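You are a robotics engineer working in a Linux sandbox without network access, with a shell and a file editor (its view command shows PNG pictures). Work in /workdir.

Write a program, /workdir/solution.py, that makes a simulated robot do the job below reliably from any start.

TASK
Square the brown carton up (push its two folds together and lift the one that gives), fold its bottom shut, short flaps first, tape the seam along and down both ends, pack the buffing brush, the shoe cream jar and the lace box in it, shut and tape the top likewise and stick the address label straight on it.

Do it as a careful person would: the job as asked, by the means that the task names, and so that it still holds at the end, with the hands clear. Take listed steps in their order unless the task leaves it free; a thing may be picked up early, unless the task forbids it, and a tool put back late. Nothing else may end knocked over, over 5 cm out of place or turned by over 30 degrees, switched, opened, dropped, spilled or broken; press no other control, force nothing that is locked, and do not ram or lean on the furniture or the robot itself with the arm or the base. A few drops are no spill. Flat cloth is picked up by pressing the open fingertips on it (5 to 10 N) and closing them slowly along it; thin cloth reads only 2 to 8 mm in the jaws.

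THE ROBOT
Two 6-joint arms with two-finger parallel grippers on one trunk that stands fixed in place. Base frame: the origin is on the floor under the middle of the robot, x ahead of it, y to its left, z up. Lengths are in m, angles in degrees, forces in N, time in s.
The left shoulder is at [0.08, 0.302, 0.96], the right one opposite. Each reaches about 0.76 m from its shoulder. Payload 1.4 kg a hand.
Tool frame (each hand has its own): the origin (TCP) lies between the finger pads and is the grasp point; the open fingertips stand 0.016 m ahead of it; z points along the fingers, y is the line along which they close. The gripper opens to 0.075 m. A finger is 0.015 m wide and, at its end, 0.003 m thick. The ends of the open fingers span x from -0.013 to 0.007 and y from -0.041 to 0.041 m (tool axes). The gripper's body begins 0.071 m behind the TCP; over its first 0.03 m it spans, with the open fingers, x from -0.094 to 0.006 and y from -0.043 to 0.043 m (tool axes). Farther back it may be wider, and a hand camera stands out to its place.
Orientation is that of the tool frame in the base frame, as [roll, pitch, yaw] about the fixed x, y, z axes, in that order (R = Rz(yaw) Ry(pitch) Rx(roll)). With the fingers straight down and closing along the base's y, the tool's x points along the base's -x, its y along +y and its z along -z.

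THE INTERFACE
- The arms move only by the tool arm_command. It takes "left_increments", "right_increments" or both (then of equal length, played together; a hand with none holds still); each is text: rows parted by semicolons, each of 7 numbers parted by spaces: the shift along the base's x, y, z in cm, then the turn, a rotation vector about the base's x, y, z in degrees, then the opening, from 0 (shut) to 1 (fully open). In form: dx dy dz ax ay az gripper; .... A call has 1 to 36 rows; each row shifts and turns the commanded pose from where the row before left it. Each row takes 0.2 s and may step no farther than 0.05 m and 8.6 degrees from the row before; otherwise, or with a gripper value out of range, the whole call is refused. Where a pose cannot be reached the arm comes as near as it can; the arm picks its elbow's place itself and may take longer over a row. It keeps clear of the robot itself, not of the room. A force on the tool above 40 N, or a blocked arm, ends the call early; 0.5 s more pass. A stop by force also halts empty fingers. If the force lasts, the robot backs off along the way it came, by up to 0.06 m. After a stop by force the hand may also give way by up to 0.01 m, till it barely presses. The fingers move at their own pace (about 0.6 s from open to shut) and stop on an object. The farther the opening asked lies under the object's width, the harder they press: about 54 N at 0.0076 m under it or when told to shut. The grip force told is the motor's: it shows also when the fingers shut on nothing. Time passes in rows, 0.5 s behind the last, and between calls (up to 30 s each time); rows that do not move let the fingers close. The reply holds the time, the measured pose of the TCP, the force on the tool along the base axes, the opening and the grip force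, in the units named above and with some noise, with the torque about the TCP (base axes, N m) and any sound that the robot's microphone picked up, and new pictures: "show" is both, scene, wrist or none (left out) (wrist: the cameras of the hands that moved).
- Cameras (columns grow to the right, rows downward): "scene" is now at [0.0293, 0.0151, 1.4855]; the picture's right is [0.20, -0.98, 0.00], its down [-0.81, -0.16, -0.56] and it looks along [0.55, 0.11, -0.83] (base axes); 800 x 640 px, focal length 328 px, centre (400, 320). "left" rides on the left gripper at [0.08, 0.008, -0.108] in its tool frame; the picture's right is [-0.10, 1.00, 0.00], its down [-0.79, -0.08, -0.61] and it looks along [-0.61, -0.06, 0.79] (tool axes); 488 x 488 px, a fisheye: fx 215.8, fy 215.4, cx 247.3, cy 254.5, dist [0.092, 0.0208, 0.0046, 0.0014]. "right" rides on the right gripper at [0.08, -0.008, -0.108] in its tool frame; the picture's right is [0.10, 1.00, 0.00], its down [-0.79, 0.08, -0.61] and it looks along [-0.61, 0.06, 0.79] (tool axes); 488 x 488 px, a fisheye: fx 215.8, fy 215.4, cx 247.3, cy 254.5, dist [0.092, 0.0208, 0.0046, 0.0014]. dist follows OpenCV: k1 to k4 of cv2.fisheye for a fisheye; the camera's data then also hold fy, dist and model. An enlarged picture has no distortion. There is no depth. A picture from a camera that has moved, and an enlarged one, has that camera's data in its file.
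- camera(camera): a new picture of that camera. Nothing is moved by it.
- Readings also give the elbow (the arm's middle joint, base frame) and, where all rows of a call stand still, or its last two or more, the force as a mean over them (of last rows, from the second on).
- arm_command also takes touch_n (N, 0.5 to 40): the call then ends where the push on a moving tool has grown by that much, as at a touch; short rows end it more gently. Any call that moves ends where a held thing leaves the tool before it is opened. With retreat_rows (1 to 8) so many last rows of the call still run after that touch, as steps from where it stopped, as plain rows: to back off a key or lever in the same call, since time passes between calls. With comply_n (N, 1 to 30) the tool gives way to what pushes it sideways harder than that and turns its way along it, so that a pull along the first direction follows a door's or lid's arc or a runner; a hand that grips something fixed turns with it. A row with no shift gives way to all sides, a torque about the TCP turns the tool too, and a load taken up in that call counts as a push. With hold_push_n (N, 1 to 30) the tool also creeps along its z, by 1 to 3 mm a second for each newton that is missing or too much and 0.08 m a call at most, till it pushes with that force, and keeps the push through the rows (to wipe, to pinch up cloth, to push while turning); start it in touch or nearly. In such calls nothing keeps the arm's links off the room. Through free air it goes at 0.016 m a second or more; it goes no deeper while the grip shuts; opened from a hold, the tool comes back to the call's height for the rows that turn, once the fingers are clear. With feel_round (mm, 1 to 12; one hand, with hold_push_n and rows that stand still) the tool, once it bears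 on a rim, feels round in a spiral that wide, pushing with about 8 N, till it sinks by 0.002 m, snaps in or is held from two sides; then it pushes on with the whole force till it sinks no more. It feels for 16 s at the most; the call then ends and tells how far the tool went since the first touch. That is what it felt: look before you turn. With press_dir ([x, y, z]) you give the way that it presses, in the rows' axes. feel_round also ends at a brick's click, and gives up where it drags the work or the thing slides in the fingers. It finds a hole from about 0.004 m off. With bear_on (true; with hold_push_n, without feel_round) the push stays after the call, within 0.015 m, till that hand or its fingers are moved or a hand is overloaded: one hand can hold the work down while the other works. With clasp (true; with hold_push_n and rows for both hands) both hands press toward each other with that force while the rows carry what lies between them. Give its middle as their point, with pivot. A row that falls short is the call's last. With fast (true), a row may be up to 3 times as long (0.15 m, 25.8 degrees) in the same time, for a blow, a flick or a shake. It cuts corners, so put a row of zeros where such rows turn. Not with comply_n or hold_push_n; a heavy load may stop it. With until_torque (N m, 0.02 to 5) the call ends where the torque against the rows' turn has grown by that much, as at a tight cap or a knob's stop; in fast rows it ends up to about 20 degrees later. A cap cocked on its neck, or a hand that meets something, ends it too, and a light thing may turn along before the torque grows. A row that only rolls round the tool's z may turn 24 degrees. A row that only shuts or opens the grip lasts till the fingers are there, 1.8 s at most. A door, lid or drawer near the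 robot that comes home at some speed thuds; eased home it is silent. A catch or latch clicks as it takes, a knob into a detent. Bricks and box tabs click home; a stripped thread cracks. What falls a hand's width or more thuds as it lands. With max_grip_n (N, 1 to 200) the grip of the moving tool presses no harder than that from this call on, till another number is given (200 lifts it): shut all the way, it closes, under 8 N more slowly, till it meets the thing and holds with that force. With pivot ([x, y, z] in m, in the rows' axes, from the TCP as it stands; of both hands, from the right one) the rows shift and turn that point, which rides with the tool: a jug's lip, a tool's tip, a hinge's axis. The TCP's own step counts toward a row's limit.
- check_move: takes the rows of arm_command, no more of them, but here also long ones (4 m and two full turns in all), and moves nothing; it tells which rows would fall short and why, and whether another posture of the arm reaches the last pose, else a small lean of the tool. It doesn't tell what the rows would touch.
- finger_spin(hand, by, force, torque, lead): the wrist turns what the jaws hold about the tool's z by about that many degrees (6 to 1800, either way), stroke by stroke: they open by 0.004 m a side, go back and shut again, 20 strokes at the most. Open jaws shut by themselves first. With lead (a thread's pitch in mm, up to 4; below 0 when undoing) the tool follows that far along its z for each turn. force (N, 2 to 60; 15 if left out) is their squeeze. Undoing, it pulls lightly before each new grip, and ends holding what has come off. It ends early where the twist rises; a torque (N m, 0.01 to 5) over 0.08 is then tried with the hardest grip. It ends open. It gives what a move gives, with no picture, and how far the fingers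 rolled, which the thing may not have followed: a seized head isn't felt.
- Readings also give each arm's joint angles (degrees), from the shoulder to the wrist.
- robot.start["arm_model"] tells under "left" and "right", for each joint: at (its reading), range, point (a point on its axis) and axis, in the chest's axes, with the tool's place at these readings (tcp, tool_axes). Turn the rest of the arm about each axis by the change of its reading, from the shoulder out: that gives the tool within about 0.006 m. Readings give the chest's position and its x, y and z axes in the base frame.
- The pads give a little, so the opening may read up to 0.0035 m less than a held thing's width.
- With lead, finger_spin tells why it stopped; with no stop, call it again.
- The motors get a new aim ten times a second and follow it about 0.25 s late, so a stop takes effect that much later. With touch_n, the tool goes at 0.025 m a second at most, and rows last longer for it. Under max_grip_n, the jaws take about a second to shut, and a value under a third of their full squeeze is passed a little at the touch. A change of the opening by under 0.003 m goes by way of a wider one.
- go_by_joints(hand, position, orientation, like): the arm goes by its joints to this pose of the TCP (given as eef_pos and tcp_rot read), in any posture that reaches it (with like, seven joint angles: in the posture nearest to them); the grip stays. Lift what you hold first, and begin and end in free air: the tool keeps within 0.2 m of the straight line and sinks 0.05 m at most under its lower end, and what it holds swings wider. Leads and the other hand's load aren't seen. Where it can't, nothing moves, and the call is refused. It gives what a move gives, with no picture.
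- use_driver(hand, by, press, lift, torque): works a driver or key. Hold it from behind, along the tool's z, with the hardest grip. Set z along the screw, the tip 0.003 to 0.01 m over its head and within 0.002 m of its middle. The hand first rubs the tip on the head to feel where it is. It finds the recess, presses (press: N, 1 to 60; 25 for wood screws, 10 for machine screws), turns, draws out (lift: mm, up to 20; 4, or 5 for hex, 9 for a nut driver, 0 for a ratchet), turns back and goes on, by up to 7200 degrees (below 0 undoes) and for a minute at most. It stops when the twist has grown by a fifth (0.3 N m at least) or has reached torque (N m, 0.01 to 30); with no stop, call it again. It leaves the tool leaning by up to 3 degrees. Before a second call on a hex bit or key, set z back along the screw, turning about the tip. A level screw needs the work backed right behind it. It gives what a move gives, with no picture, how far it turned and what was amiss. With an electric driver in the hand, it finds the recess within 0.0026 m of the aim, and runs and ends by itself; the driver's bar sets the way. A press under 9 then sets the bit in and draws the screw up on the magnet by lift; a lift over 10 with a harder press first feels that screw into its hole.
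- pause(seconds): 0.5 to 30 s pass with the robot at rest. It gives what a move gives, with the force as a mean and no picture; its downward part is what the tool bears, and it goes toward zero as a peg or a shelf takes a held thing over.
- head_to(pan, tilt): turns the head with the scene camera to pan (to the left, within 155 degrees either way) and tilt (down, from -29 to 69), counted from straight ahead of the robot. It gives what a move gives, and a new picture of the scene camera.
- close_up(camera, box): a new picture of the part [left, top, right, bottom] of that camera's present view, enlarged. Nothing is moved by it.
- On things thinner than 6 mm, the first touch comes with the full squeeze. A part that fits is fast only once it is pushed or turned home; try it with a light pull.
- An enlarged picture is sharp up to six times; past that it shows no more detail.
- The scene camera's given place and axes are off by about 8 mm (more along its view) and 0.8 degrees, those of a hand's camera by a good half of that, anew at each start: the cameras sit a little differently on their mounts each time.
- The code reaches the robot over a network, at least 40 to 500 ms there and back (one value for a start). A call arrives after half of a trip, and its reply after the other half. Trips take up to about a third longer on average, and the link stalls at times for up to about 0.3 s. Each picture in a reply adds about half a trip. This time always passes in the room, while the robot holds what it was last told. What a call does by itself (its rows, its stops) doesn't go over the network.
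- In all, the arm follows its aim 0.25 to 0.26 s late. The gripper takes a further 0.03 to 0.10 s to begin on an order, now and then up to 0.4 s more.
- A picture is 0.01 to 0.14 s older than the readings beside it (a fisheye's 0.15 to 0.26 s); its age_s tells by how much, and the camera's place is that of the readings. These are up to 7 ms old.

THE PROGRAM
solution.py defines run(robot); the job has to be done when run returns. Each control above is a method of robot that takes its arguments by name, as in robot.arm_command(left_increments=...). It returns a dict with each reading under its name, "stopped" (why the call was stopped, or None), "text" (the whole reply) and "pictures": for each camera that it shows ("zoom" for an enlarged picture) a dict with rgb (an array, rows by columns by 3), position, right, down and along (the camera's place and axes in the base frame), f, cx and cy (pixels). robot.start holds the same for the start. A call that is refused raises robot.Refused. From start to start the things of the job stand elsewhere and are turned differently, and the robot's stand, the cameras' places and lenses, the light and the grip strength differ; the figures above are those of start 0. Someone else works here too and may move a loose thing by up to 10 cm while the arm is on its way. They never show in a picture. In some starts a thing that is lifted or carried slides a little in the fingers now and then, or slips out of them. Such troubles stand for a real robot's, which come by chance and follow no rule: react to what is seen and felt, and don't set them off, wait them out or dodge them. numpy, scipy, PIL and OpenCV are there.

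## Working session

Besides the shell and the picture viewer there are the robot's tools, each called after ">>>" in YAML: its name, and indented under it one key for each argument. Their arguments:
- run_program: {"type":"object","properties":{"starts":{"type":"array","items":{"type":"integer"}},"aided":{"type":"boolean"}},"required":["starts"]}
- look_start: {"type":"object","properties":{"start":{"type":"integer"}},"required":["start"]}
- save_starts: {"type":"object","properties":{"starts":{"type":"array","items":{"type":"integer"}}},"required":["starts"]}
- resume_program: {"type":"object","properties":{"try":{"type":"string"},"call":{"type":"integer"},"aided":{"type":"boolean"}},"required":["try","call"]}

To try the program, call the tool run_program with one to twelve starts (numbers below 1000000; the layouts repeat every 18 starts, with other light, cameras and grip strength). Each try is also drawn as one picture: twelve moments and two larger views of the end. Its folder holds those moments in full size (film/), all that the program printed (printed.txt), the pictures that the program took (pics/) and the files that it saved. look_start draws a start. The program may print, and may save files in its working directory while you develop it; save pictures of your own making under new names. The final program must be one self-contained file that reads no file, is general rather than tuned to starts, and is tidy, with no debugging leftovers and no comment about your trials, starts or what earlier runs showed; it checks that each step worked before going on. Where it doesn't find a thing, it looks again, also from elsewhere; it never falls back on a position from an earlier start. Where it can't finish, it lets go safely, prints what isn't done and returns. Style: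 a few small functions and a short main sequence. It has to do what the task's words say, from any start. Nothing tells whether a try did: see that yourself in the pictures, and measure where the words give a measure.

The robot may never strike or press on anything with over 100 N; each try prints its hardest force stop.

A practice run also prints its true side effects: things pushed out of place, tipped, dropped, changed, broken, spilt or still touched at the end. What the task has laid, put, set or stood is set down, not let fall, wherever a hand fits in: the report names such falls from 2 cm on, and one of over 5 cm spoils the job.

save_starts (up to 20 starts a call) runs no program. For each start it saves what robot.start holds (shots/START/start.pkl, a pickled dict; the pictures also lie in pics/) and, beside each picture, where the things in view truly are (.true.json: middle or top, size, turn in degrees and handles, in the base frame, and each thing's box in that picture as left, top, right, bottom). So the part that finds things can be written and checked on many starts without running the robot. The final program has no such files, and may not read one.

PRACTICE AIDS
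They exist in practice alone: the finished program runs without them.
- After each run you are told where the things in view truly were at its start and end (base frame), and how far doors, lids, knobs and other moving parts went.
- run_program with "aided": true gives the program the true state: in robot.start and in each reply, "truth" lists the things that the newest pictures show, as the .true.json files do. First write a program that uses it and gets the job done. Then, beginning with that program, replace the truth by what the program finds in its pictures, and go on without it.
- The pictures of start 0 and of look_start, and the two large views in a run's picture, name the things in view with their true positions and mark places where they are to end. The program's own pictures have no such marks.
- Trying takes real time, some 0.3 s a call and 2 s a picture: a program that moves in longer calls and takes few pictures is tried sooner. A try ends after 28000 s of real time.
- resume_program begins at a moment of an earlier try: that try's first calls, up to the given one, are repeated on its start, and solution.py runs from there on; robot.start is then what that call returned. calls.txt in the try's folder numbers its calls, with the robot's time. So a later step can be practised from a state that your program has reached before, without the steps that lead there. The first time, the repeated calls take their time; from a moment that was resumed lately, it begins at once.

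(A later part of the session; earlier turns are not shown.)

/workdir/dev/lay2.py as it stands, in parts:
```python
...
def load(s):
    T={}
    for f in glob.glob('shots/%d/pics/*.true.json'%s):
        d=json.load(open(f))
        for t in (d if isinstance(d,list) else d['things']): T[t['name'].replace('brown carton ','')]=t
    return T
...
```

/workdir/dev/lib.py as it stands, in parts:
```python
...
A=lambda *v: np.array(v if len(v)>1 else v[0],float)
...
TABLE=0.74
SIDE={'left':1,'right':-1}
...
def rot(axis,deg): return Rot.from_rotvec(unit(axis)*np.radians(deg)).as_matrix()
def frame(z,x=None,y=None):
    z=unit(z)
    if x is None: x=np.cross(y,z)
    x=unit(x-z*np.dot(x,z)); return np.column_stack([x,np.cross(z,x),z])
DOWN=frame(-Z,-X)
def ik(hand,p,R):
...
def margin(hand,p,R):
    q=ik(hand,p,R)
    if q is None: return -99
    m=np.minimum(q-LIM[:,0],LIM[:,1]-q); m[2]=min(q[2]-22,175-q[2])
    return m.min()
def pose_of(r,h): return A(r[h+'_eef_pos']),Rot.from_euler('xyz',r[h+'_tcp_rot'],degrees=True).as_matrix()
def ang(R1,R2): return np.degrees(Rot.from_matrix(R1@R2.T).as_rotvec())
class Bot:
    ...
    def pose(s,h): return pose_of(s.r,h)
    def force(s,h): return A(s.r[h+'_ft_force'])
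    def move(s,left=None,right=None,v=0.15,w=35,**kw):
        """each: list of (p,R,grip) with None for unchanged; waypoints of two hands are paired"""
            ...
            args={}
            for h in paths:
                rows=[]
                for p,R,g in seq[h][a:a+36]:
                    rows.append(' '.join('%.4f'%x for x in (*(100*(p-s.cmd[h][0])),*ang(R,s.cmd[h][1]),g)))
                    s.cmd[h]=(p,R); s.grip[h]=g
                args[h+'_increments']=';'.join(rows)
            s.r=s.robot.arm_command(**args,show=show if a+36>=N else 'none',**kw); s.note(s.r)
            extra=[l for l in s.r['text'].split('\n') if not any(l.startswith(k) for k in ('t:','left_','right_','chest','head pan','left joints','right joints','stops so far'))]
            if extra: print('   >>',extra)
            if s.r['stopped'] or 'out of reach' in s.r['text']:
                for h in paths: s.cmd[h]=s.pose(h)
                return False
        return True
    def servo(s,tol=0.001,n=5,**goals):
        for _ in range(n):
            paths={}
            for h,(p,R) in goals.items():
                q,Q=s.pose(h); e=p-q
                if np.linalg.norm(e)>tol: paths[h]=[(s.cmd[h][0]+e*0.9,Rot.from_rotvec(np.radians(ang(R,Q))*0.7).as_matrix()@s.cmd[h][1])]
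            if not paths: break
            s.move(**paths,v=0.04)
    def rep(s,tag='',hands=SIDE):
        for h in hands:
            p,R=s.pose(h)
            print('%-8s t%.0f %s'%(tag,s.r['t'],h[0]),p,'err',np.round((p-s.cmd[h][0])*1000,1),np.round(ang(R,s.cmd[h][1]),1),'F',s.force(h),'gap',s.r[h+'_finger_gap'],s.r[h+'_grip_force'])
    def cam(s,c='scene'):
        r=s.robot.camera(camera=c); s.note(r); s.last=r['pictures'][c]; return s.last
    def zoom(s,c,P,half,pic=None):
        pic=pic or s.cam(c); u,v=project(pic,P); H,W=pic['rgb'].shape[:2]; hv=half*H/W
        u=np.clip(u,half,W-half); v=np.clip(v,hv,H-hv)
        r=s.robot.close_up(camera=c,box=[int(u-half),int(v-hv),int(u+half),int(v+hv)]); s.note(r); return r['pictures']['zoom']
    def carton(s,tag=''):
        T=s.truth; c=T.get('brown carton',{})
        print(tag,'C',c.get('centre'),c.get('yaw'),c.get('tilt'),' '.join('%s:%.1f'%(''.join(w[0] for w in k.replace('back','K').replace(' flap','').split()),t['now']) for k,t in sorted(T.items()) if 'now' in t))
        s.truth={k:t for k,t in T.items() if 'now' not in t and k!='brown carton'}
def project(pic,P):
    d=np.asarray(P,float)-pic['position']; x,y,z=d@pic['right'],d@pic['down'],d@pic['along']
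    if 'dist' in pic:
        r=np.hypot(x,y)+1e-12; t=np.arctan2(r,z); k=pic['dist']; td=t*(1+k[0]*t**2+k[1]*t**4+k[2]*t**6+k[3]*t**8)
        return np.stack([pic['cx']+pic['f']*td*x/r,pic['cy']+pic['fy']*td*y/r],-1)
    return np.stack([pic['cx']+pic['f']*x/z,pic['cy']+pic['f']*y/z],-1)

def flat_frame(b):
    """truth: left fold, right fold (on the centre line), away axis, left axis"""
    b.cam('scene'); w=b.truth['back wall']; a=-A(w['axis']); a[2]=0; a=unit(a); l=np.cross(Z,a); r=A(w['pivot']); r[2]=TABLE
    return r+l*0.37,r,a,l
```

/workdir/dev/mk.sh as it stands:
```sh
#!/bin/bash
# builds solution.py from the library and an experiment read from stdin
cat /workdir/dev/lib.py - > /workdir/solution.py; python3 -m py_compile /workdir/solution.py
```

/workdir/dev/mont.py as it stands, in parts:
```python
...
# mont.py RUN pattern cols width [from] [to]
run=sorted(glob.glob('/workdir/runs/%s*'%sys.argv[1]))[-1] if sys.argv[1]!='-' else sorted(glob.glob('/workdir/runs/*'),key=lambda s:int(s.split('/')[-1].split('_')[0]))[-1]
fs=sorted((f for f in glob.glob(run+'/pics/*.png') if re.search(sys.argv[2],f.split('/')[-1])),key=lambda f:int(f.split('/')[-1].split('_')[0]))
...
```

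```bash
cd /workdir; cat >> dev/lib.py <<'E'
def shift_thing(b,h,name,to,zg=0.012):
    t=b.truth[name]; c=A(t['centre']); yaw=(t['yaw']+90)%180-90
    R=rot(Z,yaw)@DOWN; p=A(c[0],c[1],TABLE+0.016+0.006)
    b.move(**{h:[(p+Z*0.1,R,1),(p+Z*0.04,)]}); b.servo(**{h:(p+Z*0.04,R)},n=2)
    b.move(**{h:[(b.cmd[h][0]-Z*0.042,)]},v=0.08); b.move(**{h:[(None,None,0)]})
    q=A(*to,p[2]); b.move(**{h:[(p+Z*0.08,),(q+Z*0.08,DOWN),(q-Z*0.004,)]}); b.move(**{h:[(None,None,1)]}); b.move(**{h:[(q+Z*0.12,)]})
E
dev/mk.sh <<'E'
def run(robot):
    b=Bot(robot); AL={'left':35,'right':20}
    b.move(left=[(A(0.36,0.25,0.9),DOWN,1)],right=[(A(0.36,-0.35,0.9),DOWN,1)])
    shift_thing(b,'left','buffing brush',(0.36,0.43))
    z0={'right':0.740}
    for hL,hR in ((4,10),(5,9),(6,11),(3,8),(2,10)):
        L,Rr,a,l=flat_frame(b); F={'left':L-a*0.01,'right':Rr-a*0.01}
        R={h:rot(a,-s*AL[h])@frame(-Z,-a) for h,s in SIDE.items()}
        off={h:R[h]@A(-0.003,s*0.0375,0.016) for h,s in SIDE.items()}
        tip=lambda h: b.pose(h)[0]+b.pose(h)[1]@A(-0.003,SIDE[h]*0.0375,0.016)
        P={h:F[h]+s*l*(0.009 if s>0 else 0.014)-off[h] for h,s in SIDE.items()}
        b.move(**{h:[(P[h]+Z*0.03,R[h],1)] for h in SIDE}); b.servo(**{h:(P[h]+Z*0.025,R[h]) for h in SIDE},n=2)
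        if 'left' not in z0:
            for k in range(4):
                b.move(left=[(b.cmd['left'][0]-Z*(0.025 if k==0 else 0.005),)],v=0.03); print('down %.4f'%tip('left')[2],b.force('left'))
            z0['left']=tip('left')[2]; b.move(left=[(b.cmd['left'][0]+Z*0.03,)])
        H={'left':z0['left']+hL/1e3,'right':z0['right']+hR/1e3}
        b.servo(**{h:(P[h]+Z*(H[h]-TABLE),R[h]) for h in SIDE},n=5,tol=0.0007)
        log='%d %d:'%(hL,hR)
        for k in range(14):
            step=0.006 if k<4 else 0.0225 if k<8 else 0.0
            if k>=8: H['right']+=0.006
            go={}
            for h,s in SIDE.items():
                p,Q=b.cmd[h]; e=H[h]-tip(h)[2]
                if 3<k<8 or (k>=8 and s>0): e=0
                go[h]=[(p-s*l*step+Z*e*0.8,Rot.from_rotvec(np.radians(ang(R[h],b.pose(h)[1]))*0.8).as_matrix()@Q)]
            ok=b.move(**go,v=0.05)
            if k in(2,3,7,13): log+=' [%.1f %.1f F%.0f %.0f z%.0f]'%(*(1e3*(tip(h)[2]-z0[h]) for h in SIDE),*(b.force(h)@l for h in SIDE),b.force('left')[2])
            if not ok or (tip('left')-tip('right'))@l<0.31: break
        b.cam('scene'); log+=' %.1f'%b.truth['left wall']['now']; b.zoom('left',tip('left'),40)
        print(log)
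        b.move(**{h:[(b.pose(h)[0]+s*l*0.004,R[h]),(b.pose(h)[0]+s*l*0.012+Z*0.05,)] for h,s in SIDE.items()},v=0.06)
        b.cam('scene'); th=b.truth['left wall']['now']
        if th>3: print('rest',th); return
E
```

```text
(no output)
```

>>> run_program:
  starts: [14]
  aided: true

```text
start 14: the program ran to its end; ended at 165 s after 138 calls; force stops 4, the hardest at 45 N; side effects: care carton is still touched; care carton right is still touched; care carton back is still touched; picture: runs/018_start14/film.png
truly, at the start (base frame, m): buffing brush middle [0.392, 0.166, 0.757], turned -3.0 degrees; brown carton inside top [0.372, -0.023, 0.818], turned -85.0 degrees; shoe cream jar middle [0.402, -0.534, 0.76], turned -166.0 degrees; lace box middle [0.396, 0.291, 0.752], turned 132.0 degrees; address label middle [0.518, 0.237, 0.815], turned -98.0 degrees; brown carton back bottom flap middle [0.341, -0.176, 0.751], turned to 0.0 degrees (shut 90.0, open 0.0); brown carton front bottom flap middle [0.328, -0.027, 0.742], turned to 0.0 degrees (shut 90.0, open 0.0); brown carton left bottom flap middle [0.329, 0.009, 0.748], turned to 0.0 degrees (shut 90.0, open 0.0); brown carton back wall middle [0.429, -0.169, 0.751], turned to 178.0 degrees (shut 90.0, open 0.0); brown carton left wall middle [0.413, 0.016, 0.748], turned to 2.0 degrees (shut 90.0, open 0.0); brown carton back top flap middle [0.518, -0.161, 0.751], turned to 0.0 degrees (shut 90.0, open 0.0); brown carton front top flap middle [0.505, -0.012, 0.742], turned to 0.0 degrees (shut 90.0, open 0.0); brown carton left top flap middle [0.498, 0.023, 0.748], turned to 0.0 degrees (shut 90.0, open 0.0); label feeder middle [0.543, 0.233, 0.777], turned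 -98.0 degrees; red tape gun middle [0.556, -0.381, 0.769], turned 8.0 degrees; leaflet middle [0.736, -0.05, 0.873], turned -89.0 degrees
truly, at the end (base frame, m): brown carton middle [0.418, -0.027, 0.78], turned -94.0 degrees; buffing brush middle [0.363, 0.429, 0.757], turned -5.0 degrees; brown carton inside top [0.38, -0.019, 0.86], turned -94.0 degrees; shoe cream jar middle [0.402, -0.534, 0.76], turned -166.0 degrees; lace box middle [0.396, 0.291, 0.752], turned 132.0 degrees; address label middle [0.518, 0.237, 0.815], turned -98.0 degrees; brown carton left wall middle [0.423, 0.01, 0.795], turned to 10.5 degrees (shut 90.0, open 0.0); brown carton right wall middle [0.406, -0.21, 0.807], turned to 10.5 degrees (shut 90.0, open 0.0); brown carton left bottom flap middle [0.338, 0.017, 0.801], turned to 0.2 degrees (shut 90.0, open 0.0); brown carton back wall middle [0.41, -0.172, 0.822], turned to 169.5 degrees (shut 90.0, open 0.0); brown carton right bottom flap middle [0.322, -0.203, 0.814], turned to 0.0 degrees (shut 90.0, open 0.0); brown carton left top flap middle [0.507, 0.003, 0.788], turned to -0.1 degrees (shut 90.0, open 0.0); brown carton front bottom flap middle [0.33, -0.02, 0.787], turned to 0.2 degrees (shut 90.0, open 0.0); brown carton back bottom flap middle [0.322, -0.165, 0.828], turned to 0.3 degrees (shut 90.0, open 0.0); brown carton right top flap middle [0.49, -0.216, 0.801], turned to 0.4 degrees (shut 90.0, open 0.0); brown carton back top flap middle [0.498, -0.179, 0.815], turned to 0.0 degrees (shut 90.0, open 0.0)
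truly, parts that move: brown carton back bottom flap turns from 90 (shut) to 0 (open) degrees: 0 at the start, 0 to 0.4 on the way, 0.3 at the end; brown carton front bottom flap turns from 90 (shut) to 0 (open) degrees: 0 at the start, 0 to 0.2 on the way, 0.2 at the end; brown carton left bottom flap turns from 90 (shut) to 0 (open) degrees: 0 at the start, 0 to 0.3 on the way, 0.2 at the end; brown carton back wall turns from 90 (shut) to 0 (open) degrees: 178 at the start, 162.7 to 178 on the way, 169.5 at the end; brown carton left wall turns from 90 (shut) to 0 (open) degrees: 2 at the start, 2 to 17.3 on the way, 10.5 at the end; brown carton back top flap turns from 90 (shut) to 0 (open) degrees: 0 at the start, 0 to 0 on the way, 0 at the end; brown carton front top flap turns from 90 (shut) to 0 (open) degrees: 0 at the start, 0 to 0.6 on the way, 0.5 at the end; brown carton left top flap turns from 90 (shut) to 0 (open) degrees: 0 at the start, -0.1 to 0 on the way, -0.1 at the end
down 0.7480 [1.7 1.9 3.1]
down 0.7471 [-2.6  1.8  6.5]
down 0.7466 [-2.8  5.  10.2]
down 0.7463 [-2.5  4.4 11.4]
   >> ['stopped in row 1 (left hand): the force on the tool passed its limit at 43 N (the readings are from after the stop); the commanded pose is now the measured one']
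4 10: [7.1 6.1 F1 -1 z1] [6.3 7.4 F4 -4 z2] [0.5 5.5 F28 -21 z25] 2.0
   >> ['stopped in row 2 (left hand): the force on the tool passed its limit at 45 N (the readings are from after the stop); the commanded pose is now the measured one']
5 9: [4.5 5.2 F0 -1 z0] [4.0 8.1 F2 -3 z2] [0.3 7.7 F28 -21 z22] 2.0
   >> ['stopped in row 2 (left hand): the force on the tool passed its limit at 42 N (the readings are from after the stop); the commanded pose is now the measured one']
6 11: [6.9 7.6 F2 -1 z0] [6.5 8.3 F2 -3 z1] [0.6 7.5 F24 -21 z20] 2.0
   >> ['stopped in row 2 (left hand): the force on the tool passed its limit at 42 N (the readings are from after the stop); the commanded pose is now the measured one']
3 8: [3.0 6.3 F1 -1 z-1] [2.4 8.1 F2 -3 z2] [-1.2 6.8 F25 -22 z18] 2.0
2 10: [1.8 9.3 F0 -2 z0] [1.8 8.8 F2 -2 z1] [-1.7 6.4 F25 -25 z18] [-1.3 46.3 F27 -20 z27] 17.3
rest 10.5
```

```bash
cd /workdir; dev/mk.sh <<'E'
import pickle
def run(robot):
    b=Bot(robot)
    b.move(left=[(A(0.3,0.35,0.95),DOWN,1)],right=[(A(0.25,-0.55,0.95),DOWN,1)])
    b.cam('scene'); g=b.truth['red tape gun']; c=A(g['centre']); print(g); P={'g':g}
    P['scene']=b.zoom('scene',c,75,b.last)
    R=rot(Z,g['yaw'])
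    for i,(d,tilt) in enumerate((((-0.05,0,0.2),25),((0.04,0,0.2),35))):
        b.move(right=[(c+R@A(d)+X*0.02,R@rot(Y,-tilt)@DOWN)]); robot.pause(seconds=0.5)
        P['w%d'%i]=b.zoom('right',c+R@A(d[0]*1.6,0,0),110)
    pickle.dump(P,open('g.pkl','wb'))
E
```

```text
(no output)
```

>>> run_program:
  starts: [4]
  aided: true

```text
start 4: the program ran to its end; ended at 13 s after 11 calls; force stops 0; side effects: none; picture: runs/019_start4/film.png
truly, at the start (base frame, m): brown carton middle [0.387, 0.11, 0.742], turned -90.0 degrees; buffing brush middle [0.293, 0.289, 0.757], turned -177.0 degrees; brown carton inside top [0.342, 0.11, 0.818], turned -90.0 degrees; shoe cream jar middle [0.416, -0.402, 0.76], turned 123.0 degrees; lace box middle [0.308, 0.471, 0.752], turned 125.0 degrees; address label middle [0.482, 0.335, 0.815], turned -90.0 degrees; brown carton back bottom flap middle [0.298, -0.04, 0.751], turned to 0.0 degrees (shut 90.0, open 0.0); label feeder middle [0.508, 0.335, 0.777], turned -90.0 degrees; brown carton back wall middle [0.387, -0.04, 0.751], turned to 178.0 degrees (shut 90.0, open 0.0); brown carton front bottom flap middle [0.298, 0.11, 0.742], turned to 0.0 degrees (shut 90.0, open 0.0); brown carton left bottom flap middle [0.302, 0.145, 0.748], turned to 0.0 degrees (shut 90.0, open 0.0); brown carton left wall middle [0.387, 0.145, 0.748], turned to 2.0 degrees (shut 90.0, open 0.0); brown carton back top flap middle [0.476, -0.04, 0.751], turned to 0.0 degrees (shut 90.0, open 0.0); brown carton left top flap middle [0.472, 0.145, 0.748], turned to 0.0 degrees (shut 90.0, open 0.0); brown carton front top flap middle [0.476, 0.11, 0.742], turned to 0.0 degrees (shut 90.0, open 0.0); red tape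 gun middle [0.411, -0.251, 0.769], turned 10.0 degrees
truly, at the end (base frame, m): brown carton middle [0.387, 0.11, 0.742], turned -90.0 degrees; buffing brush middle [0.293, 0.289, 0.757], turned -177.0 degrees; brown carton inside top [0.342, 0.11, 0.818], turned -90.0 degrees; shoe cream jar middle [0.416, -0.402, 0.76], turned 123.0 degrees; lace box middle [0.308, 0.471, 0.752], turned 125.0 degrees; address label middle [0.482, 0.335, 0.815], turned -90.0 degrees; red tape gun middle [0.411, -0.251, 0.769], turned 10.0 degrees; label feeder middle [0.508, 0.335, 0.777], turned -90.0 degrees; brown carton right top flap middle [0.472, -0.075, 0.744], turned to -0.0 degrees (shut 90.0, open 0.0); brown carton left bottom flap middle [0.302, 0.145, 0.748], turned to 0.0 degrees (shut 90.0, open 0.0); brown carton right wall middle [0.387, -0.075, 0.744], turned to 2.0 degrees (shut 90.0, open 0.0); brown carton left wall middle [0.387, 0.145, 0.748], turned to 2.0 degrees (shut 90.0, open 0.0); brown carton back top flap middle [0.476, -0.04, 0.751], turned to 0.0 degrees (shut 90.0, open 0.0); brown carton back wall middle [0.387, -0.04, 0.751], turned to 178.0 degrees (shut 90.0, open 0.0); brown carton front bottom flap middle [0.298, 0.11, 0.742], turned to 0.0 degrees (shut 90.0, open 0.0); brown carton left top flap middle [0.472, 0.145, 0.748], turned to 0.0 degrees (shut 90.0, open 0.0)
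truly, parts that move: brown carton back bottom flap turns from 90 (shut) to 0 (open) degrees: 0 at the start, 0 to 0 on the way, 0 at the end; brown carton back wall turns from 90 (shut) to 0 (open) degrees: 178 at the start, 178 to 178 on the way, 178 at the end; brown carton front bottom flap turns from 90 (shut) to 0 (open) degrees: 0 at the start, 0 to 0 on the way, 0 at the end; brown carton left bottom flap turns from 90 (shut) to 0 (open) degrees: 0 at the start, 0 to 0 on the way, 0 at the end; brown carton left wall turns from 90 (shut) to 0 (open) degrees: 2 at the start, 2 to 2 on the way, 2 at the end; brown carton back top flap turns from 90 (shut) to 0 (open) degrees: 0 at the start, 0 to 0 on the way, 0 at the end; brown carton left top flap turns from 90 (shut) to 0 (open) degrees: 0 at the start, 0 to 0 on the way, 0 at the end; brown carton front top flap turns from 90 (shut) to 0 (open) degrees: 0 at the start, 0 to 0 on the way, 0 at the end
{'name': 'red tape gun', 'centre': [0.411, -0.251, 0.769], 'size': [0.307, 0.125, 0.058], 'yaw': 10.0, 'tilt': 0, 'foot_top_z': [0.74, 0.798], 'handles': [[0.322, -0.284, 0.769]]}
```

```bash
cd /workdir; cat > dev/rect.py <<'E'
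import sys,pickle,glob; sys.path.insert(0,'dev')
from lib import *
def rectify(pic,o,ex,ey,w,h,res):
    """image with ex to the right, ey up; o at the centre"""
    u,v=np.meshgrid((np.arange(int(w/res))-w/res/2)*res,(h/res/2-np.arange(int(h/res)))*res)
    uv=project(pic,o+u[...,None]*ex+v[...,None]*ey).astype(np.float32)
    return cv2.remap(pic['rgb'],uv[...,0],uv[...,1],cv2.INTER_LINEAR)
def grid(im,res,step=0.02):
    im=im.copy();H,W=im.shape[:2]
    for k in range(-20,21):
        x=int(W/2+k*step/res);y=int(H/2-k*step/res)
        if 0<=x<W: im[::3,x]=255; cv2.putText(im,str(int(k*step*1000)),(x+1,10),0,0.35,(255,255,0))
        if 0<=y<H: im[y,::3]=255; cv2.putText(im,str(int(k*step*1000)),(0,y-1),0,0.35,(255,255,0))
    return im
def last_run(): return sorted(glob.glob('/workdir/runs/*'),key=lambda s:int(s.split('/')[-1].split('_')[0]))[-1]
def save(im,f='v/a.png'): cv2.imwrite(f,im[...,::-1])
E
python3 - <<'E'
import sys; sys.path.insert(0,'dev')
from rect import *
P=pickle.load(open(last_run()+'/g.pkl','rb')); g=P['g']; R=rot(Z,g['yaw']); c=A(g['centre'])
ims=[grid(rectify(P[k],A(c[0],c[1],z),R[:,0],R[:,1],0.42,0.16,0.0004),0.0004) for k,z in(('scene',0.795),('w0',0.785),('w1',0.795))]
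save(np.vstack(ims))
for k in('scene','w0','w1'): print(k,R.T@(P[k]['position']-c))
E
```

```text
scene [-0.3375  0.3196  0.709 ]
w0 [-0.1516 -0.0099  0.2638]
w1 [-0.072  -0.0131  0.2425]
```

View /workdir/v/a.png

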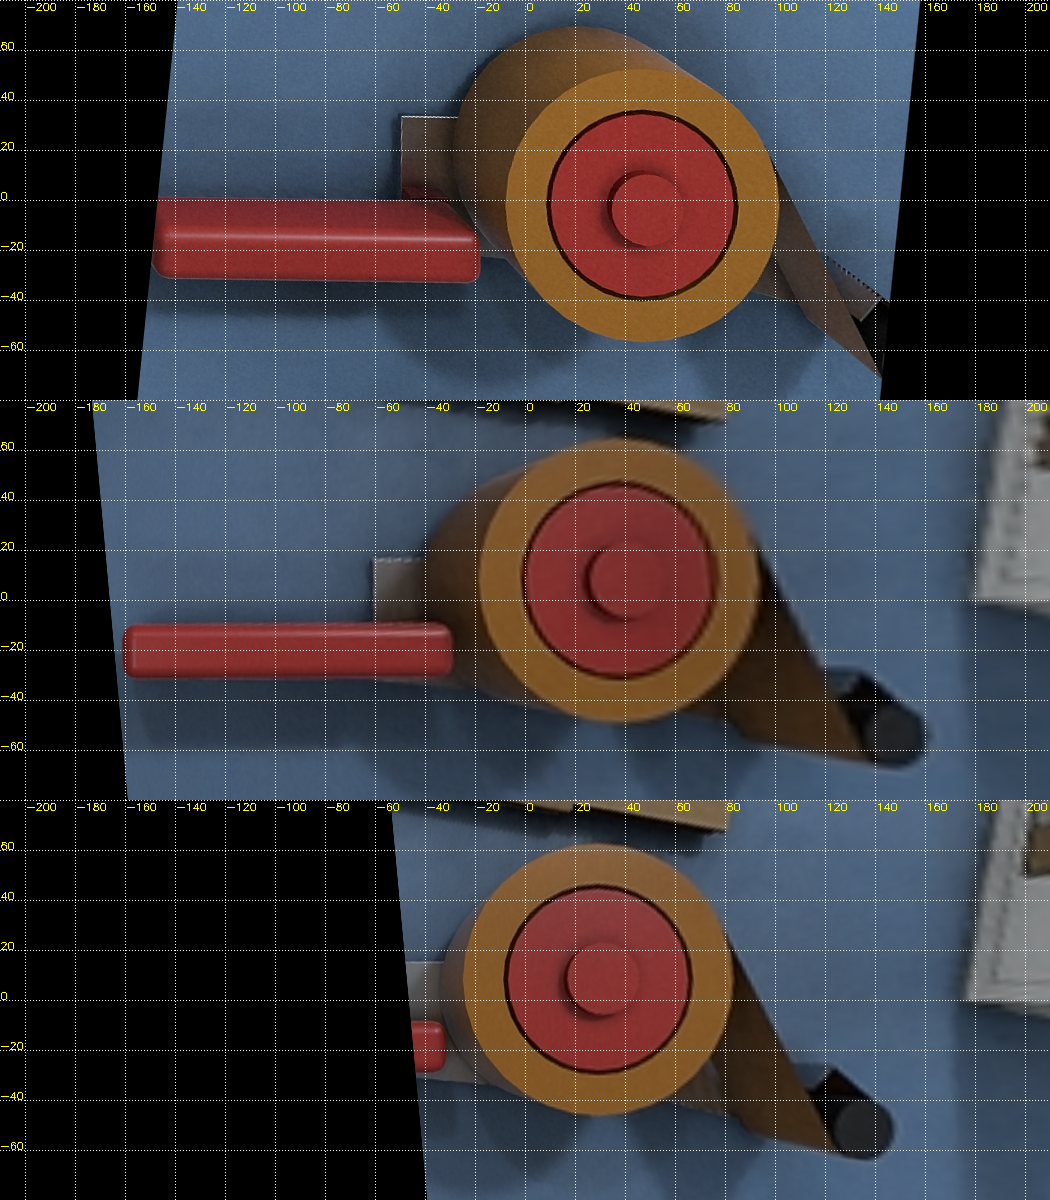

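```bash
cd /workdir; cat > /tmp/a.py <<'E'
import sys; sys.path.insert(0,'dev')
from lib import *
def gun_tcp(rc,d,h,gam,gx=-0.05):
    h=np.radians(h); g=np.radians(gam)
    gxv=-(np.cos(h)*d+np.sin(h)*Z); gy=-(np.sin(h)*d-np.cos(h)*Z); gz=np.cross(gxv,gy)
    R=frame(-gz*np.cos(g)+gxv*np.sin(g),y=gy)
    return rc+gxv*(gx-0.1415)+gy*0.0325,R
def path(c,d,zt):
    T=A(*c,zt); r=0.012
    return [(T-d*(0.113+r+0.015)+Z*0.03,88),(T-d*(0.113+r)-Z*0.05,88),(T-d*(0.113+r),88),(T-d*0.113+Z*(r+0.01),80),(T+Z*r,60),(T+d*0.113+Z*r,45),(T+d*(0.113+r)-Z*0.05,40),(T+d*(0.113+r+0.01)-Z*0.06,65)]
if __name__=='__main__':
  for gam in(15,30,45,60):
    for zt in(0.841,0.917):
        res=[]
        for x in np.arange(0.32,0.55,0.04):
            for y in np.arange(-0.25,0.11,0.05):
                for yaw in range(-90,91,15):
                    d=-rot(Z,yaw)@X
                    m=min(margin('right',*gun_tcp(p,d,h,gam)) for p,h in path((x,y),d,zt))
                    res.append((round(m),round(x,2),round(y,2),yaw))
        res.sort(reverse=True); print(gam,zt,sum(r[0]>5 for r in res),[tuple(map(float,r)) for r in res[:4]],'| y>=-.1',[tuple(map(float,r)) for r in res if r[2]>=-0.1][:3])
E
python3 /tmp/a.py
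```

```text
15 0.841 0 [(1.0, 0.36, -0.15, 0.0), (-13.0, 0.36, -0.25, -15.0), (-13.0, 0.32, -0.05, 15.0), (-14.0, 0.4, -0.25, -15.0)] | y>=-.1 [(-13.0, 0.32, -0.05, 15.0), (-15.0, 0.32, -0.1, 15.0), (-23.0, 0.48, -0.1, -15.0)]
15 0.917 0 [(-8.0, 0.4, -0.2, -15.0), (-11.0, 0.36, -0.1, 0.0), (-11.0, 0.32, -0.0, 15.0), (-16.0, 0.44, -0.15, -15.0)] | y>=-.1 [(-11.0, 0.36, -0.1, 0.0), (-11.0, 0.32, -0.0, 15.0), (-17.0, 0.4, -0.05, 0.0)]
30 0.841 0 [(-1.0, 0.36, -0.15, 0.0), (-11.0, 0.32, -0.0, 15.0), (-11.0, 0.32, -0.1, 15.0), (-12.0, 0.48, -0.25, -30.0)] | y>=-.1 [(-11.0, 0.32, -0.0, 15.0), (-11.0, 0.32, -0.1, 15.0), (-16.0, 0.36, -0.05, 0.0)]
30 0.917 0 [(-15.0, 0.4, -0.15, -15.0), (-17.0, 0.36, -0.2, -15.0), (-24.0, 0.44, -0.2, -30.0), (-24.0, 0.4, -0.25, -30.0)] | y>=-.1 [(-25.0, 0.4, -0.1, -15.0), (-25.0, 0.32, -0.05, 0.0), (-30.0, 0.32, -0.0, 0.0)]
45 0.841 0 [(-11.0, 0.36, -0.15, 0.0), (-24.0, 0.32, -0.25, 0.0), (-26.0, 0.36, -0.0, 0.0), (-28.0, 0.44, -0.25, -30.0)] | y>=-.1 [(-26.0, 0.36, -0.0, 0.0), (-29.0, 0.36, -0.05, 0.0), (-35.0, 0.4, -0.05, -15.0)]
45 0.917 0 [(-36.0, 0.32, -0.2, -75.0), (-36.0, 0.32, -0.25, -45.0), (-38.0, 0.36, -0.25, -30.0), (-38.0, 0.32, -0.2, -15.0)] | y>=-.1 [(-43.0, 0.44, -0.1, -30.0), (-45.0, 0.32, -0.1, -60.0), (-46.0, 0.36, -0.0, -15.0)]
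60 0.841 0 [(-18.0, 0.32, -0.15, 0.0), (-28.0, 0.32, -0.25, 0.0), (-30.0, 0.32, -0.25, -15.0), (-31.0, 0.36, -0.2, -15.0)] | y>=-.1 [(-43.0, 0.36, -0.1, -60.0), (-45.0, 0.32, -0.1, 0.0), (-46.0, 0.32, -0.0, -45.0)]
60 0.917 0 [(-36.0, 0.32, -0.25, -45.0), (-36.0, 0.32, -0.25, -75.0), (-37.0, 0.32, -0.25, -30.0), (-39.0, 0.32, -0.15, -60.0)] | y>=-.1 [(-43.0, 0.36, -0.1, -60.0), (-46.0, 0.32, -0.1, -60.0), (-47.0, 0.32, -0.1, -30.0)]
```

```bash
cd /workdir; cat > /tmp/b.py <<'E'
import sys; sys.path.insert(0,'dev'); sys.path.insert(0,'/tmp')
from lib import *
from a import path
def gun_tcp(rc,d,h,zg,yg,gx=-0.05):
    h=np.radians(h)
    gxv=-(np.cos(h)*d+np.sin(h)*Z); gy=-(np.sin(h)*d-np.cos(h)*Z); G=np.column_stack([gxv,gy,np.cross(gxv,gy)])
    return rc+G@A(gx-0.1415,0.0325,0),G@frame(zg,y=yg)
grips={}
for gam in(-20,0,20,40):
    g=np.radians(gam)
    grips['top flip %d'%gam]=(A(np.sin(g),0,-np.cos(g)),-Y)
    grips['under flip %d'%gam]=(A(np.sin(g),0,np.cos(g)),Y)
for hand in SIDE:
  for k,(zg,yg) in grips.items():
    res=[]
    for x in np.arange(0.34,0.55,0.04):
        for y in np.arange(-0.2,0.11,0.05):
            for yaw in range(-180,180,15):
                d=rot(Z,yaw)@X; m=99
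                for zt in(0.917,0.841):
                    for p,h in path((x,y),d,zt):
                        m=min(m,margin(hand,*gun_tcp(p,d,h,zg,yg)))
                        if m<0: break
                    if m<0: break
                res.append((round(m),round(x,2),round(y,2),yaw))
    res.sort(reverse=True); print(hand,k,sum(r[0]>8 for r in res),' '.join('%d(%.2f %.2f %d)'%r for r in res[:3]),'| y=-.05',' '.join('%d(%.2f %.2f %d)'%r for r in [r for r in res if r[2]==-0.05][:3]))
E
python3 /tmp/b.py
```

```text
left top flip -20 5 23(0.54 -0.20 45) 16(0.50 -0.20 45) 13(0.54 -0.15 45) | y=-.05 2(0.54 -0.05 60) 0(0.34 -0.05 30) 0(0.34 -0.05 15)
left under flip -20 5 21(0.54 -0.20 -135) 16(0.54 -0.15 -135) 14(0.50 -0.20 -135) | y=-.05 0(0.54 -0.05 -120) 0(0.54 -0.05 -135) 0(0.42 -0.05 -105)
left top flip 0 121 43(0.50 -0.15 45) 37(0.50 -0.10 45) 37(0.38 -0.20 30) | y=-.05 35(0.54 -0.05 45) 32(0.54 -0.05 60) 32(0.50 -0.05 45)
left under flip 0 119 42(0.50 -0.15 -135) 38(0.54 -0.10 -135) 38(0.46 -0.15 -135) | y=-.05 36(0.54 -0.05 -120) 32(0.50 -0.05 -120) 30(0.54 -0.05 -135)
left top flip 20 81 42(0.46 0.05 75) 42(0.38 -0.05 60) 40(0.54 0.10 75) | y=-.05 42(0.38 -0.05 60) 38(0.42 -0.05 60) 34(0.34 -0.05 60)
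left under flip 20 83 40(0.38 -0.10 -150) 39(0.54 0.10 -120) 39(0.46 0.05 -135) | y=-.05 39(0.38 -0.05 -150) 37(0.46 -0.05 -135) 35(0.42 -0.05 -150)
left top flip 40 14 26(0.42 0.05 60) 25(0.38 0.05 60) 25(0.34 0.05 60) | y=-.05 22(0.34 -0.05 45) 10(0.38 -0.05 45) -1(0.50 -0.05 15)
left under flip 40 15 26(0.46 0.10 -120) 25(0.38 0.10 -135) 25(0.38 0.05 -135) | y=-.05 17(0.34 -0.05 -150) -7(0.42 -0.05 -75) -9(0.38 -0.05 -75)
right top flip -20 0 8(0.54 0.10 135) 4(0.54 0.10 120) 4(0.50 0.10 135) | y=-.05 0(0.50 -0.05 90) 0(0.42 -0.05 105) -1(0.42 -0.05 120)
right under flip -20 0 6(0.54 0.10 -45) 5(0.54 0.10 -60) 2(0.54 0.05 -60) | y=-.05 0(0.42 -0.05 -30) 0(0.38 -0.05 -90) -1(0.54 -0.05 -75)
right top flip 0 123 38(0.54 0.10 135) 36(0.54 0.05 120) 36(0.50 0.10 135) | y=-.05 29(0.54 -0.05 120) 29(0.54 -0.05 105) 26(0.50 -0.05 120)
right under flip 0 124 37(0.50 0.10 -45) 35(0.54 0.05 -45) 34(0.46 0.10 -45) | y=-.05 32(0.54 -0.05 -60) 28(0.54 -0.05 -45) 27(0.50 -0.05 -60)
right top flip 20 122 40(0.54 -0.15 120) 40(0.38 0.10 150) 39(0.54 -0.10 120) | y=-.05 39(0.46 -0.05 135) 37(0.54 -0.05 120) 34(0.50 -0.05 135)
right under flip 20 120 42(0.46 -0.05 -75) 42(0.38 0.05 -60) 40(0.54 -0.10 -75) | y=-.05 42(0.46 -0.05 -75) 35(0.50 -0.05 -75) 34(0.42 -0.05 -75)
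right top flip 40 30 26(0.46 -0.10 120) 25(0.46 -0.15 120) 25(0.38 -0.05 135) | y=-.05 25(0.38 -0.05 135) 20(0.34 -0.05 150) 20(0.34 -0.05 135)
right under flip 40 29 26(0.42 -0.05 -60) 25(0.46 -0.15 -75) 25(0.38 -0.05 -60) | y=-.05 26(0.42 -0.05 -60) 25(0.38 -0.05 -60) 25(0.34 -0.05 -60)
```

```bash
cd /workdir; cat >> dev/lib.py <<'E'
def sq1(b,hR=8.5,ALL=38,ALR=20,lagR=100,lagL=65,dx=-0.01):
    """push the folds together and lift; returns frame data"""
    AL={'left':ALL,'right':ALR}
    L,Rr,a,l=flat_frame(b); F={'left':L+a*dx,'right':Rr+a*dx}
    R={h:rot(a,-s*AL[h])@frame(-Z,-a) for h,s in SIDE.items()}
    T={h:A(-0.003,s*0.0375,0.016) for h,s in SIDE.items()}
    tip=lambda h: b.pose(h)[0]+b.pose(h)[1]@T[h]
    P={h:F[h]+s*l*(0.009 if s>0 else 0.012)-R[h]@T[h] for h,s in SIDE.items()}
    b.move(**{h:[(P[h]+Z*0.09,R[h],1),(P[h]+Z*0.025,)] for h in SIDE}); b.servo(**{h:(P[h]+Z*0.02,R[h]) for h in SIDE},n=2)
    b.move(**{h:[(b.cmd[h][0]-Z*0.032,)] for h in SIDE},v=0.04)
    z0={h:tip(h)[2] for h in SIDE}; print('z0',z0,[b.force(h) for h in SIDE])
    b.move(right=[(b.cmd['right'][0]+Z*0.03,)])
    H=z0['right']+hR/1e3
    b.servo(right=(P['right']+Z*(H-TABLE),R['right']),n=5,tol=0.0007)
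    def step(dR,dL,hold=True):
        go={}
        for h,d in (('right',dR*l+(Z*(H-tip('right')[2])*0.8 if hold else 0)),('left',-dL*l)):
            p,Q=b.cmd[h]; go[h]=[(p+d,Rot.from_rotvec(np.radians(ang(R[h],b.pose(h)[1]))*0.8).as_matrix()@Q)]
        b.move(**go,v=0.06)
    lag=lambda: (b.cmd['right'][0]-b.pose('right')[0])@l
    while lag()<0.018: step(0.008,0)
    print('touch h %.1f'%(1e3*(tip('right')[2]-z0['right'])),'span',(tip('left')-tip('right'))@l)
    for k in range(4): step((lagR/1e3-lag())/(4-k),lagL/4e3,False)
    s0=np.linalg.norm(tip('left')-tip('right')); b.rep('pushed')
    for k in range(5): H+=0.009; step(0,0)
    s1=np.linalg.norm(tip('left')-tip('right')); b.rep('lifted')
    b.cam(); print('shrink %.1f'%((s0-s1)*1e3),'h %.1f'%(1e3*(tip('right')[2]-z0['right'])),'theta',b.truth['left wall']['now'])
    return a,l,R,T,z0,tip
E
dev/mk.sh <<'E'
def run(robot):
    b=Bot(robot)
    b.move(left=[(A(0.36,0.25,0.9),DOWN,1)],right=[(A(0.36,-0.35,0.9),DOWN,1)])
    shift_thing(b,'left','buffing brush',(0.36,0.43))
    a,l,R,T,z0,tip=sq1(b)
    if b.truth['left wall']['now']<10: return
    t=tip('right'); h=t[2]-z0['right']+0.0; th0=np.arcsin((h-0.0037)/0.15)
    O=t+0.15*(np.cos(th0)*l-np.sin(th0)*Z); tl=tip('left')
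    def arc(th,lag,lead):
        th=np.radians(th); e=-np.cos(th)*l+np.sin(th)*Z; tan=np.sin(th)*l+np.cos(th)*Z
        d=-e*lag+tan*lead; Q=rot(a,0.18e3*(d@l))@R['right']
        return (O+0.15*e+d-R['right']@T['right'],Q)
    def left(g,lag):
        return (tl-l*lag-Z*0.012-R['left']@A(-0.003,0.0375*g,0.016),rot(a,-0.13e3*lag)@R['left'],g)
    b.move(right=[arc(25,0.06,0.012)],left=[left(1,0.04)],v=0.05); b.cam(); b.carton('25'); b.rep()
    b.move(left=[left(0,0.04)],v=0.025); b.cam(); b.carton('closed'); b.rep()
    b.move(right=[arc(40,0.03,0.015),arc(55,0.02,0.015)],left=[left(0,0.025),left(0,0.015)],v=0.06); b.cam(); b.carton('55')
    b.move(right=[arc(70,0.015,0.015),arc(80,0.01,0.015),arc(90,0.01,0.015)],v=0.06); b.cam(); b.carton('90'); b.rep(); b.zoom('scene',O+Z*0.07+l*0.1,130,b.last)
    b.move(right=[arc(100,0.01,0.015)],v=0.06); b.cam(); b.carton('100'); b.rep()
    b.move(right=[arc(85,0.005,0.0),arc(70,-0.01,0.0),arc(60,-0.03,0)],v=0.06); b.cam(); b.carton('free')
    robot.pause(seconds=10); b.cam(); b.carton('later')
E
```

```text
(no output)
```

>>> run_program:
  starts: [14]
  aided: true

```text
start 14: the program ran to its end; ended at 52 s after 37 calls; force stops 1, the hardest at 41 N; side effects: care carton is still touched; care carton right is still touched; care carton back is still touched; picture: runs/020_start14/film.png
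truly, at the start (base frame, m): buffing brush middle [0.392, 0.166, 0.757], turned -3.0 degrees; brown carton inside top [0.372, -0.023, 0.818], turned -85.0 degrees; shoe cream jar middle [0.402, -0.534, 0.76], turned -166.0 degrees; lace box middle [0.396, 0.291, 0.752], turned 132.0 degrees; address label middle [0.518, 0.237, 0.815], turned -98.0 degrees; brown carton back bottom flap middle [0.341, -0.176, 0.751], turned to 0.0 degrees (shut 90.0, open 0.0); brown carton front bottom flap middle [0.328, -0.027, 0.742], turned to 0.0 degrees (shut 90.0, open 0.0); brown carton left bottom flap middle [0.329, 0.009, 0.748], turned to 0.0 degrees (shut 90.0, open 0.0); brown carton back wall middle [0.429, -0.169, 0.751], turned to 178.0 degrees (shut 90.0, open 0.0); brown carton left wall middle [0.413, 0.016, 0.748], turned to 2.0 degrees (shut 90.0, open 0.0); brown carton back top flap middle [0.518, -0.161, 0.751], turned to 0.0 degrees (shut 90.0, open 0.0); brown carton front top flap middle [0.505, -0.012, 0.742], turned to 0.0 degrees (shut 90.0, open 0.0); brown carton left top flap middle [0.498, 0.023, 0.748], turned to 0.0 degrees (shut 90.0, open 0.0); label feeder middle [0.543, 0.233, 0.777], turned -98.0 degrees; red tape gun middle [0.556, -0.381, 0.769], turned 8.0 degrees; leaflet middle [0.736, -0.05, 0.873], turned -89.0 degrees
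truly, at the end (base frame, m): buffing brush middle [0.363, 0.428, 0.757], turned -6.0 degrees; brown carton inside top [0.375, -0.001, 0.83], turned -86.0 degrees; shoe cream jar middle [0.402, -0.534, 0.76], turned -166.0 degrees; lace box middle [0.396, 0.291, 0.752], turned 132.0 degrees; address label middle [0.518, 0.237, 0.815], turned -98.0 degrees; brown carton left wall middle [0.418, 0.029, 0.756], turned to 2.0 degrees (shut 90.0, open 0.0); brown carton right wall middle [0.432, -0.19, 0.777], turned to 2.0 degrees (shut 90.0, open 0.0); brown carton back wall middle [0.429, -0.154, 0.779], turned to 178.0 degrees (shut 90.0, open 0.0); brown carton left bottom flap middle [0.333, 0.023, 0.756], turned to 0.0 degrees (shut 90.0, open 0.0); brown carton right bottom flap middle [0.347, -0.195, 0.777], turned to 0.0 degrees (shut 90.0, open 0.0); brown carton left top flap middle [0.502, 0.034, 0.756], turned to 0.0 degrees (shut 90.0, open 0.0); brown carton back bottom flap middle [0.341, -0.16, 0.779], turned to 0.0 degrees (shut 90.0, open 0.0); brown carton right top flap middle [0.516, -0.185, 0.777], turned to -0.0 degrees (shut 90.0, open 0.0); brown carton front bottom flap middle [0.331, -0.012, 0.754], turned to 0.1 degrees (shut 90.0, open 0.0); brown carton front top flap middle [0.509, -0.001, 0.754], turned to 0.0 degrees (shut 90.0, open 0.0); brown carton back top flap middle [0.518, -0.149, 0.779], turned to 0.0 degrees (shut 90.0, open 0.0)
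truly, parts that move: brown carton back bottom flap turns from 90 (shut) to 0 (open) degrees: 0 at the start, 0 to 0 on the way, 0 at the end; brown carton front bottom flap turns from 90 (shut) to 0 (open) degrees: 0 at the start, 0 to 0.1 on the way, 0.1 at the end; brown carton left bottom flap turns from 90 (shut) to 0 (open) degrees: 0 at the start, 0 to 0 on the way, 0 at the end; brown carton back wall turns from 90 (shut) to 0 (open) degrees: 178 at the start, 178 to 178 on the way, 178 at the end; brown carton left wall turns from 90 (shut) to 0 (open) degrees: 2 at the start, 2 to 2 on the way, 2 at the end; brown carton back top flap turns from 90 (shut) to 0 (open) degrees: 0 at the start, 0 to 0 on the way, 0 at the end; brown carton front top flap turns from 90 (shut) to 0 (open) degrees: 0 at the start, 0 to 0 on the way, 0 at the end; brown carton left top flap turns from 90 (shut) to 0 (open) degrees: 0 at the start, 0 to 0 on the way, 0 at the end
z0 {'left': np.float64(0.7468611176056102), 'right': np.float64(0.7397964351752211)} [array([-2.9,  4.6, 12.5]), array([-1.9, -1.7,  7.5])]
touch h 8.4 span 0.36084001357482876
pushed   t45 l [0.3985 0.07   0.7795] err [-0.2 57.5 18.4] [8.7 5.8 6.7] F [-6.9 23.6 27.3] gap 0.075 0.1
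pushed   t45 r [ 0.423  -0.2237  0.7728] err [  9.8 -98.3  -1.6] [-19.7  -1.6  -2. ] F [  2.  -22.8  13.9] gap 0.075 0.1
   >> ['stopped in row 2 (left hand): the force on the tool passed its limit at 41 N (the readings are from after the stop); the commanded pose is now the measured one']
lifted   t51 l [0.3996 0.0756 0.7843] err [ 1.4 -1.9  2. ] [-1.1  0.8  1. ] F [2.  3.3 4.5] gap 0.075 0.1
lifted   t51 r [ 0.4187 -0.2334  0.8173] err [-1.8  2.2 -9.2] [ 0.6  0.6 -0.7] F [-0.7 -0.8 -1.6] gap 0.075 0.2
shrink -11.9 h 49.4 theta 2.0
```

```bash
cd /workdir; python3 - <<'E'
s=open('dev/lib.py').read()
s=s.replace("def pose_of(r,h)",'''def fk(hand,q):
    s=SIDE[hand]; j1,j2,j4,j5,j6,j7=np.radians(q)
    e=A(np.cos(j1),-s*np.sin(j1),0); n=np.cross(Z,e); up=lambda t: np.sin(t)*e+np.cos(t)*Z
    ahead=up(j2+j4+j5); yaw=s*(j6-np.pi/2)
    w=A(0.06,0.3*s,0.96)+0.02*e+0.264*up(j2)+0.245*up(j2+j4)+0.06*up(j2+j4-np.pi/2)+0.074*ahead
    z=np.cos(yaw)*ahead+np.sin(yaw)*n; x=rot(z,-s*q[5])@up(j2+j4+j5+np.pi/2)
    return w+0.1663*z+0.044*x,frame(z,x)
def jac(hand,q,at=None):
    """6x6 per radian, for the point 'at' in the tool frame"""
    at=np.zeros(3) if at is None else at
    p,R=fk(hand,q); J=[]
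    for d in np.eye(6)*0.01:
        p1,R1=fk(hand,q+d); J.append(np.r_[p1+R1@at-p-R@at,np.radians(ang(R1,R))]/np.radians(0.01))
    return np.array(J).T
def pose_of(r,h)''')
s=s.replace("            extra=[l for l","            with open('log.txt','a') as f:\n                for h in SIDE: f.write(repr((h,s.r['t'],s.cmd[h][0].tolist(),s.cmd[h][1].tolist(),s.r[h+'_eef_pos'],s.r[h+'_tcp_rot'],s.r[h+'_ft_force'],s.r[h+'_wrist_torque'],bool(s.r['stopped']))).replace('array','')+'\\n')\n            extra=[l for l")
open('dev/lib.py','w').write(s)
E
python3 - <<'E'
import sys; sys.path.insert(0,'/workdir/dev')
from lib import *
for h in SIDE:
    p=A(0.4,0.1*SIDE[h],0.8);R=rot((1,2,3),25)@DOWN;q=ik(h,p,R);p1,R1=fk(h,q);print(p1-p,ang(R1,R))
E
dev/mk.sh <<'E'
def run(robot):
    b=Bot(robot)
    b.move(left=[(A(0.36,0.25,0.9),DOWN,1)],right=[(A(0.36,-0.35,0.9),DOWN,1)])
    shift_thing(b,'left','buffing brush',(0.36,0.43))
    a,l,R,T,z0,tip=sq1(b,lagL=45)
E
```

```text
[ 0. -0. -0.] [-0. -0.  0.]
[-0.  0.  0.] [ 0. -0.  0.]
```

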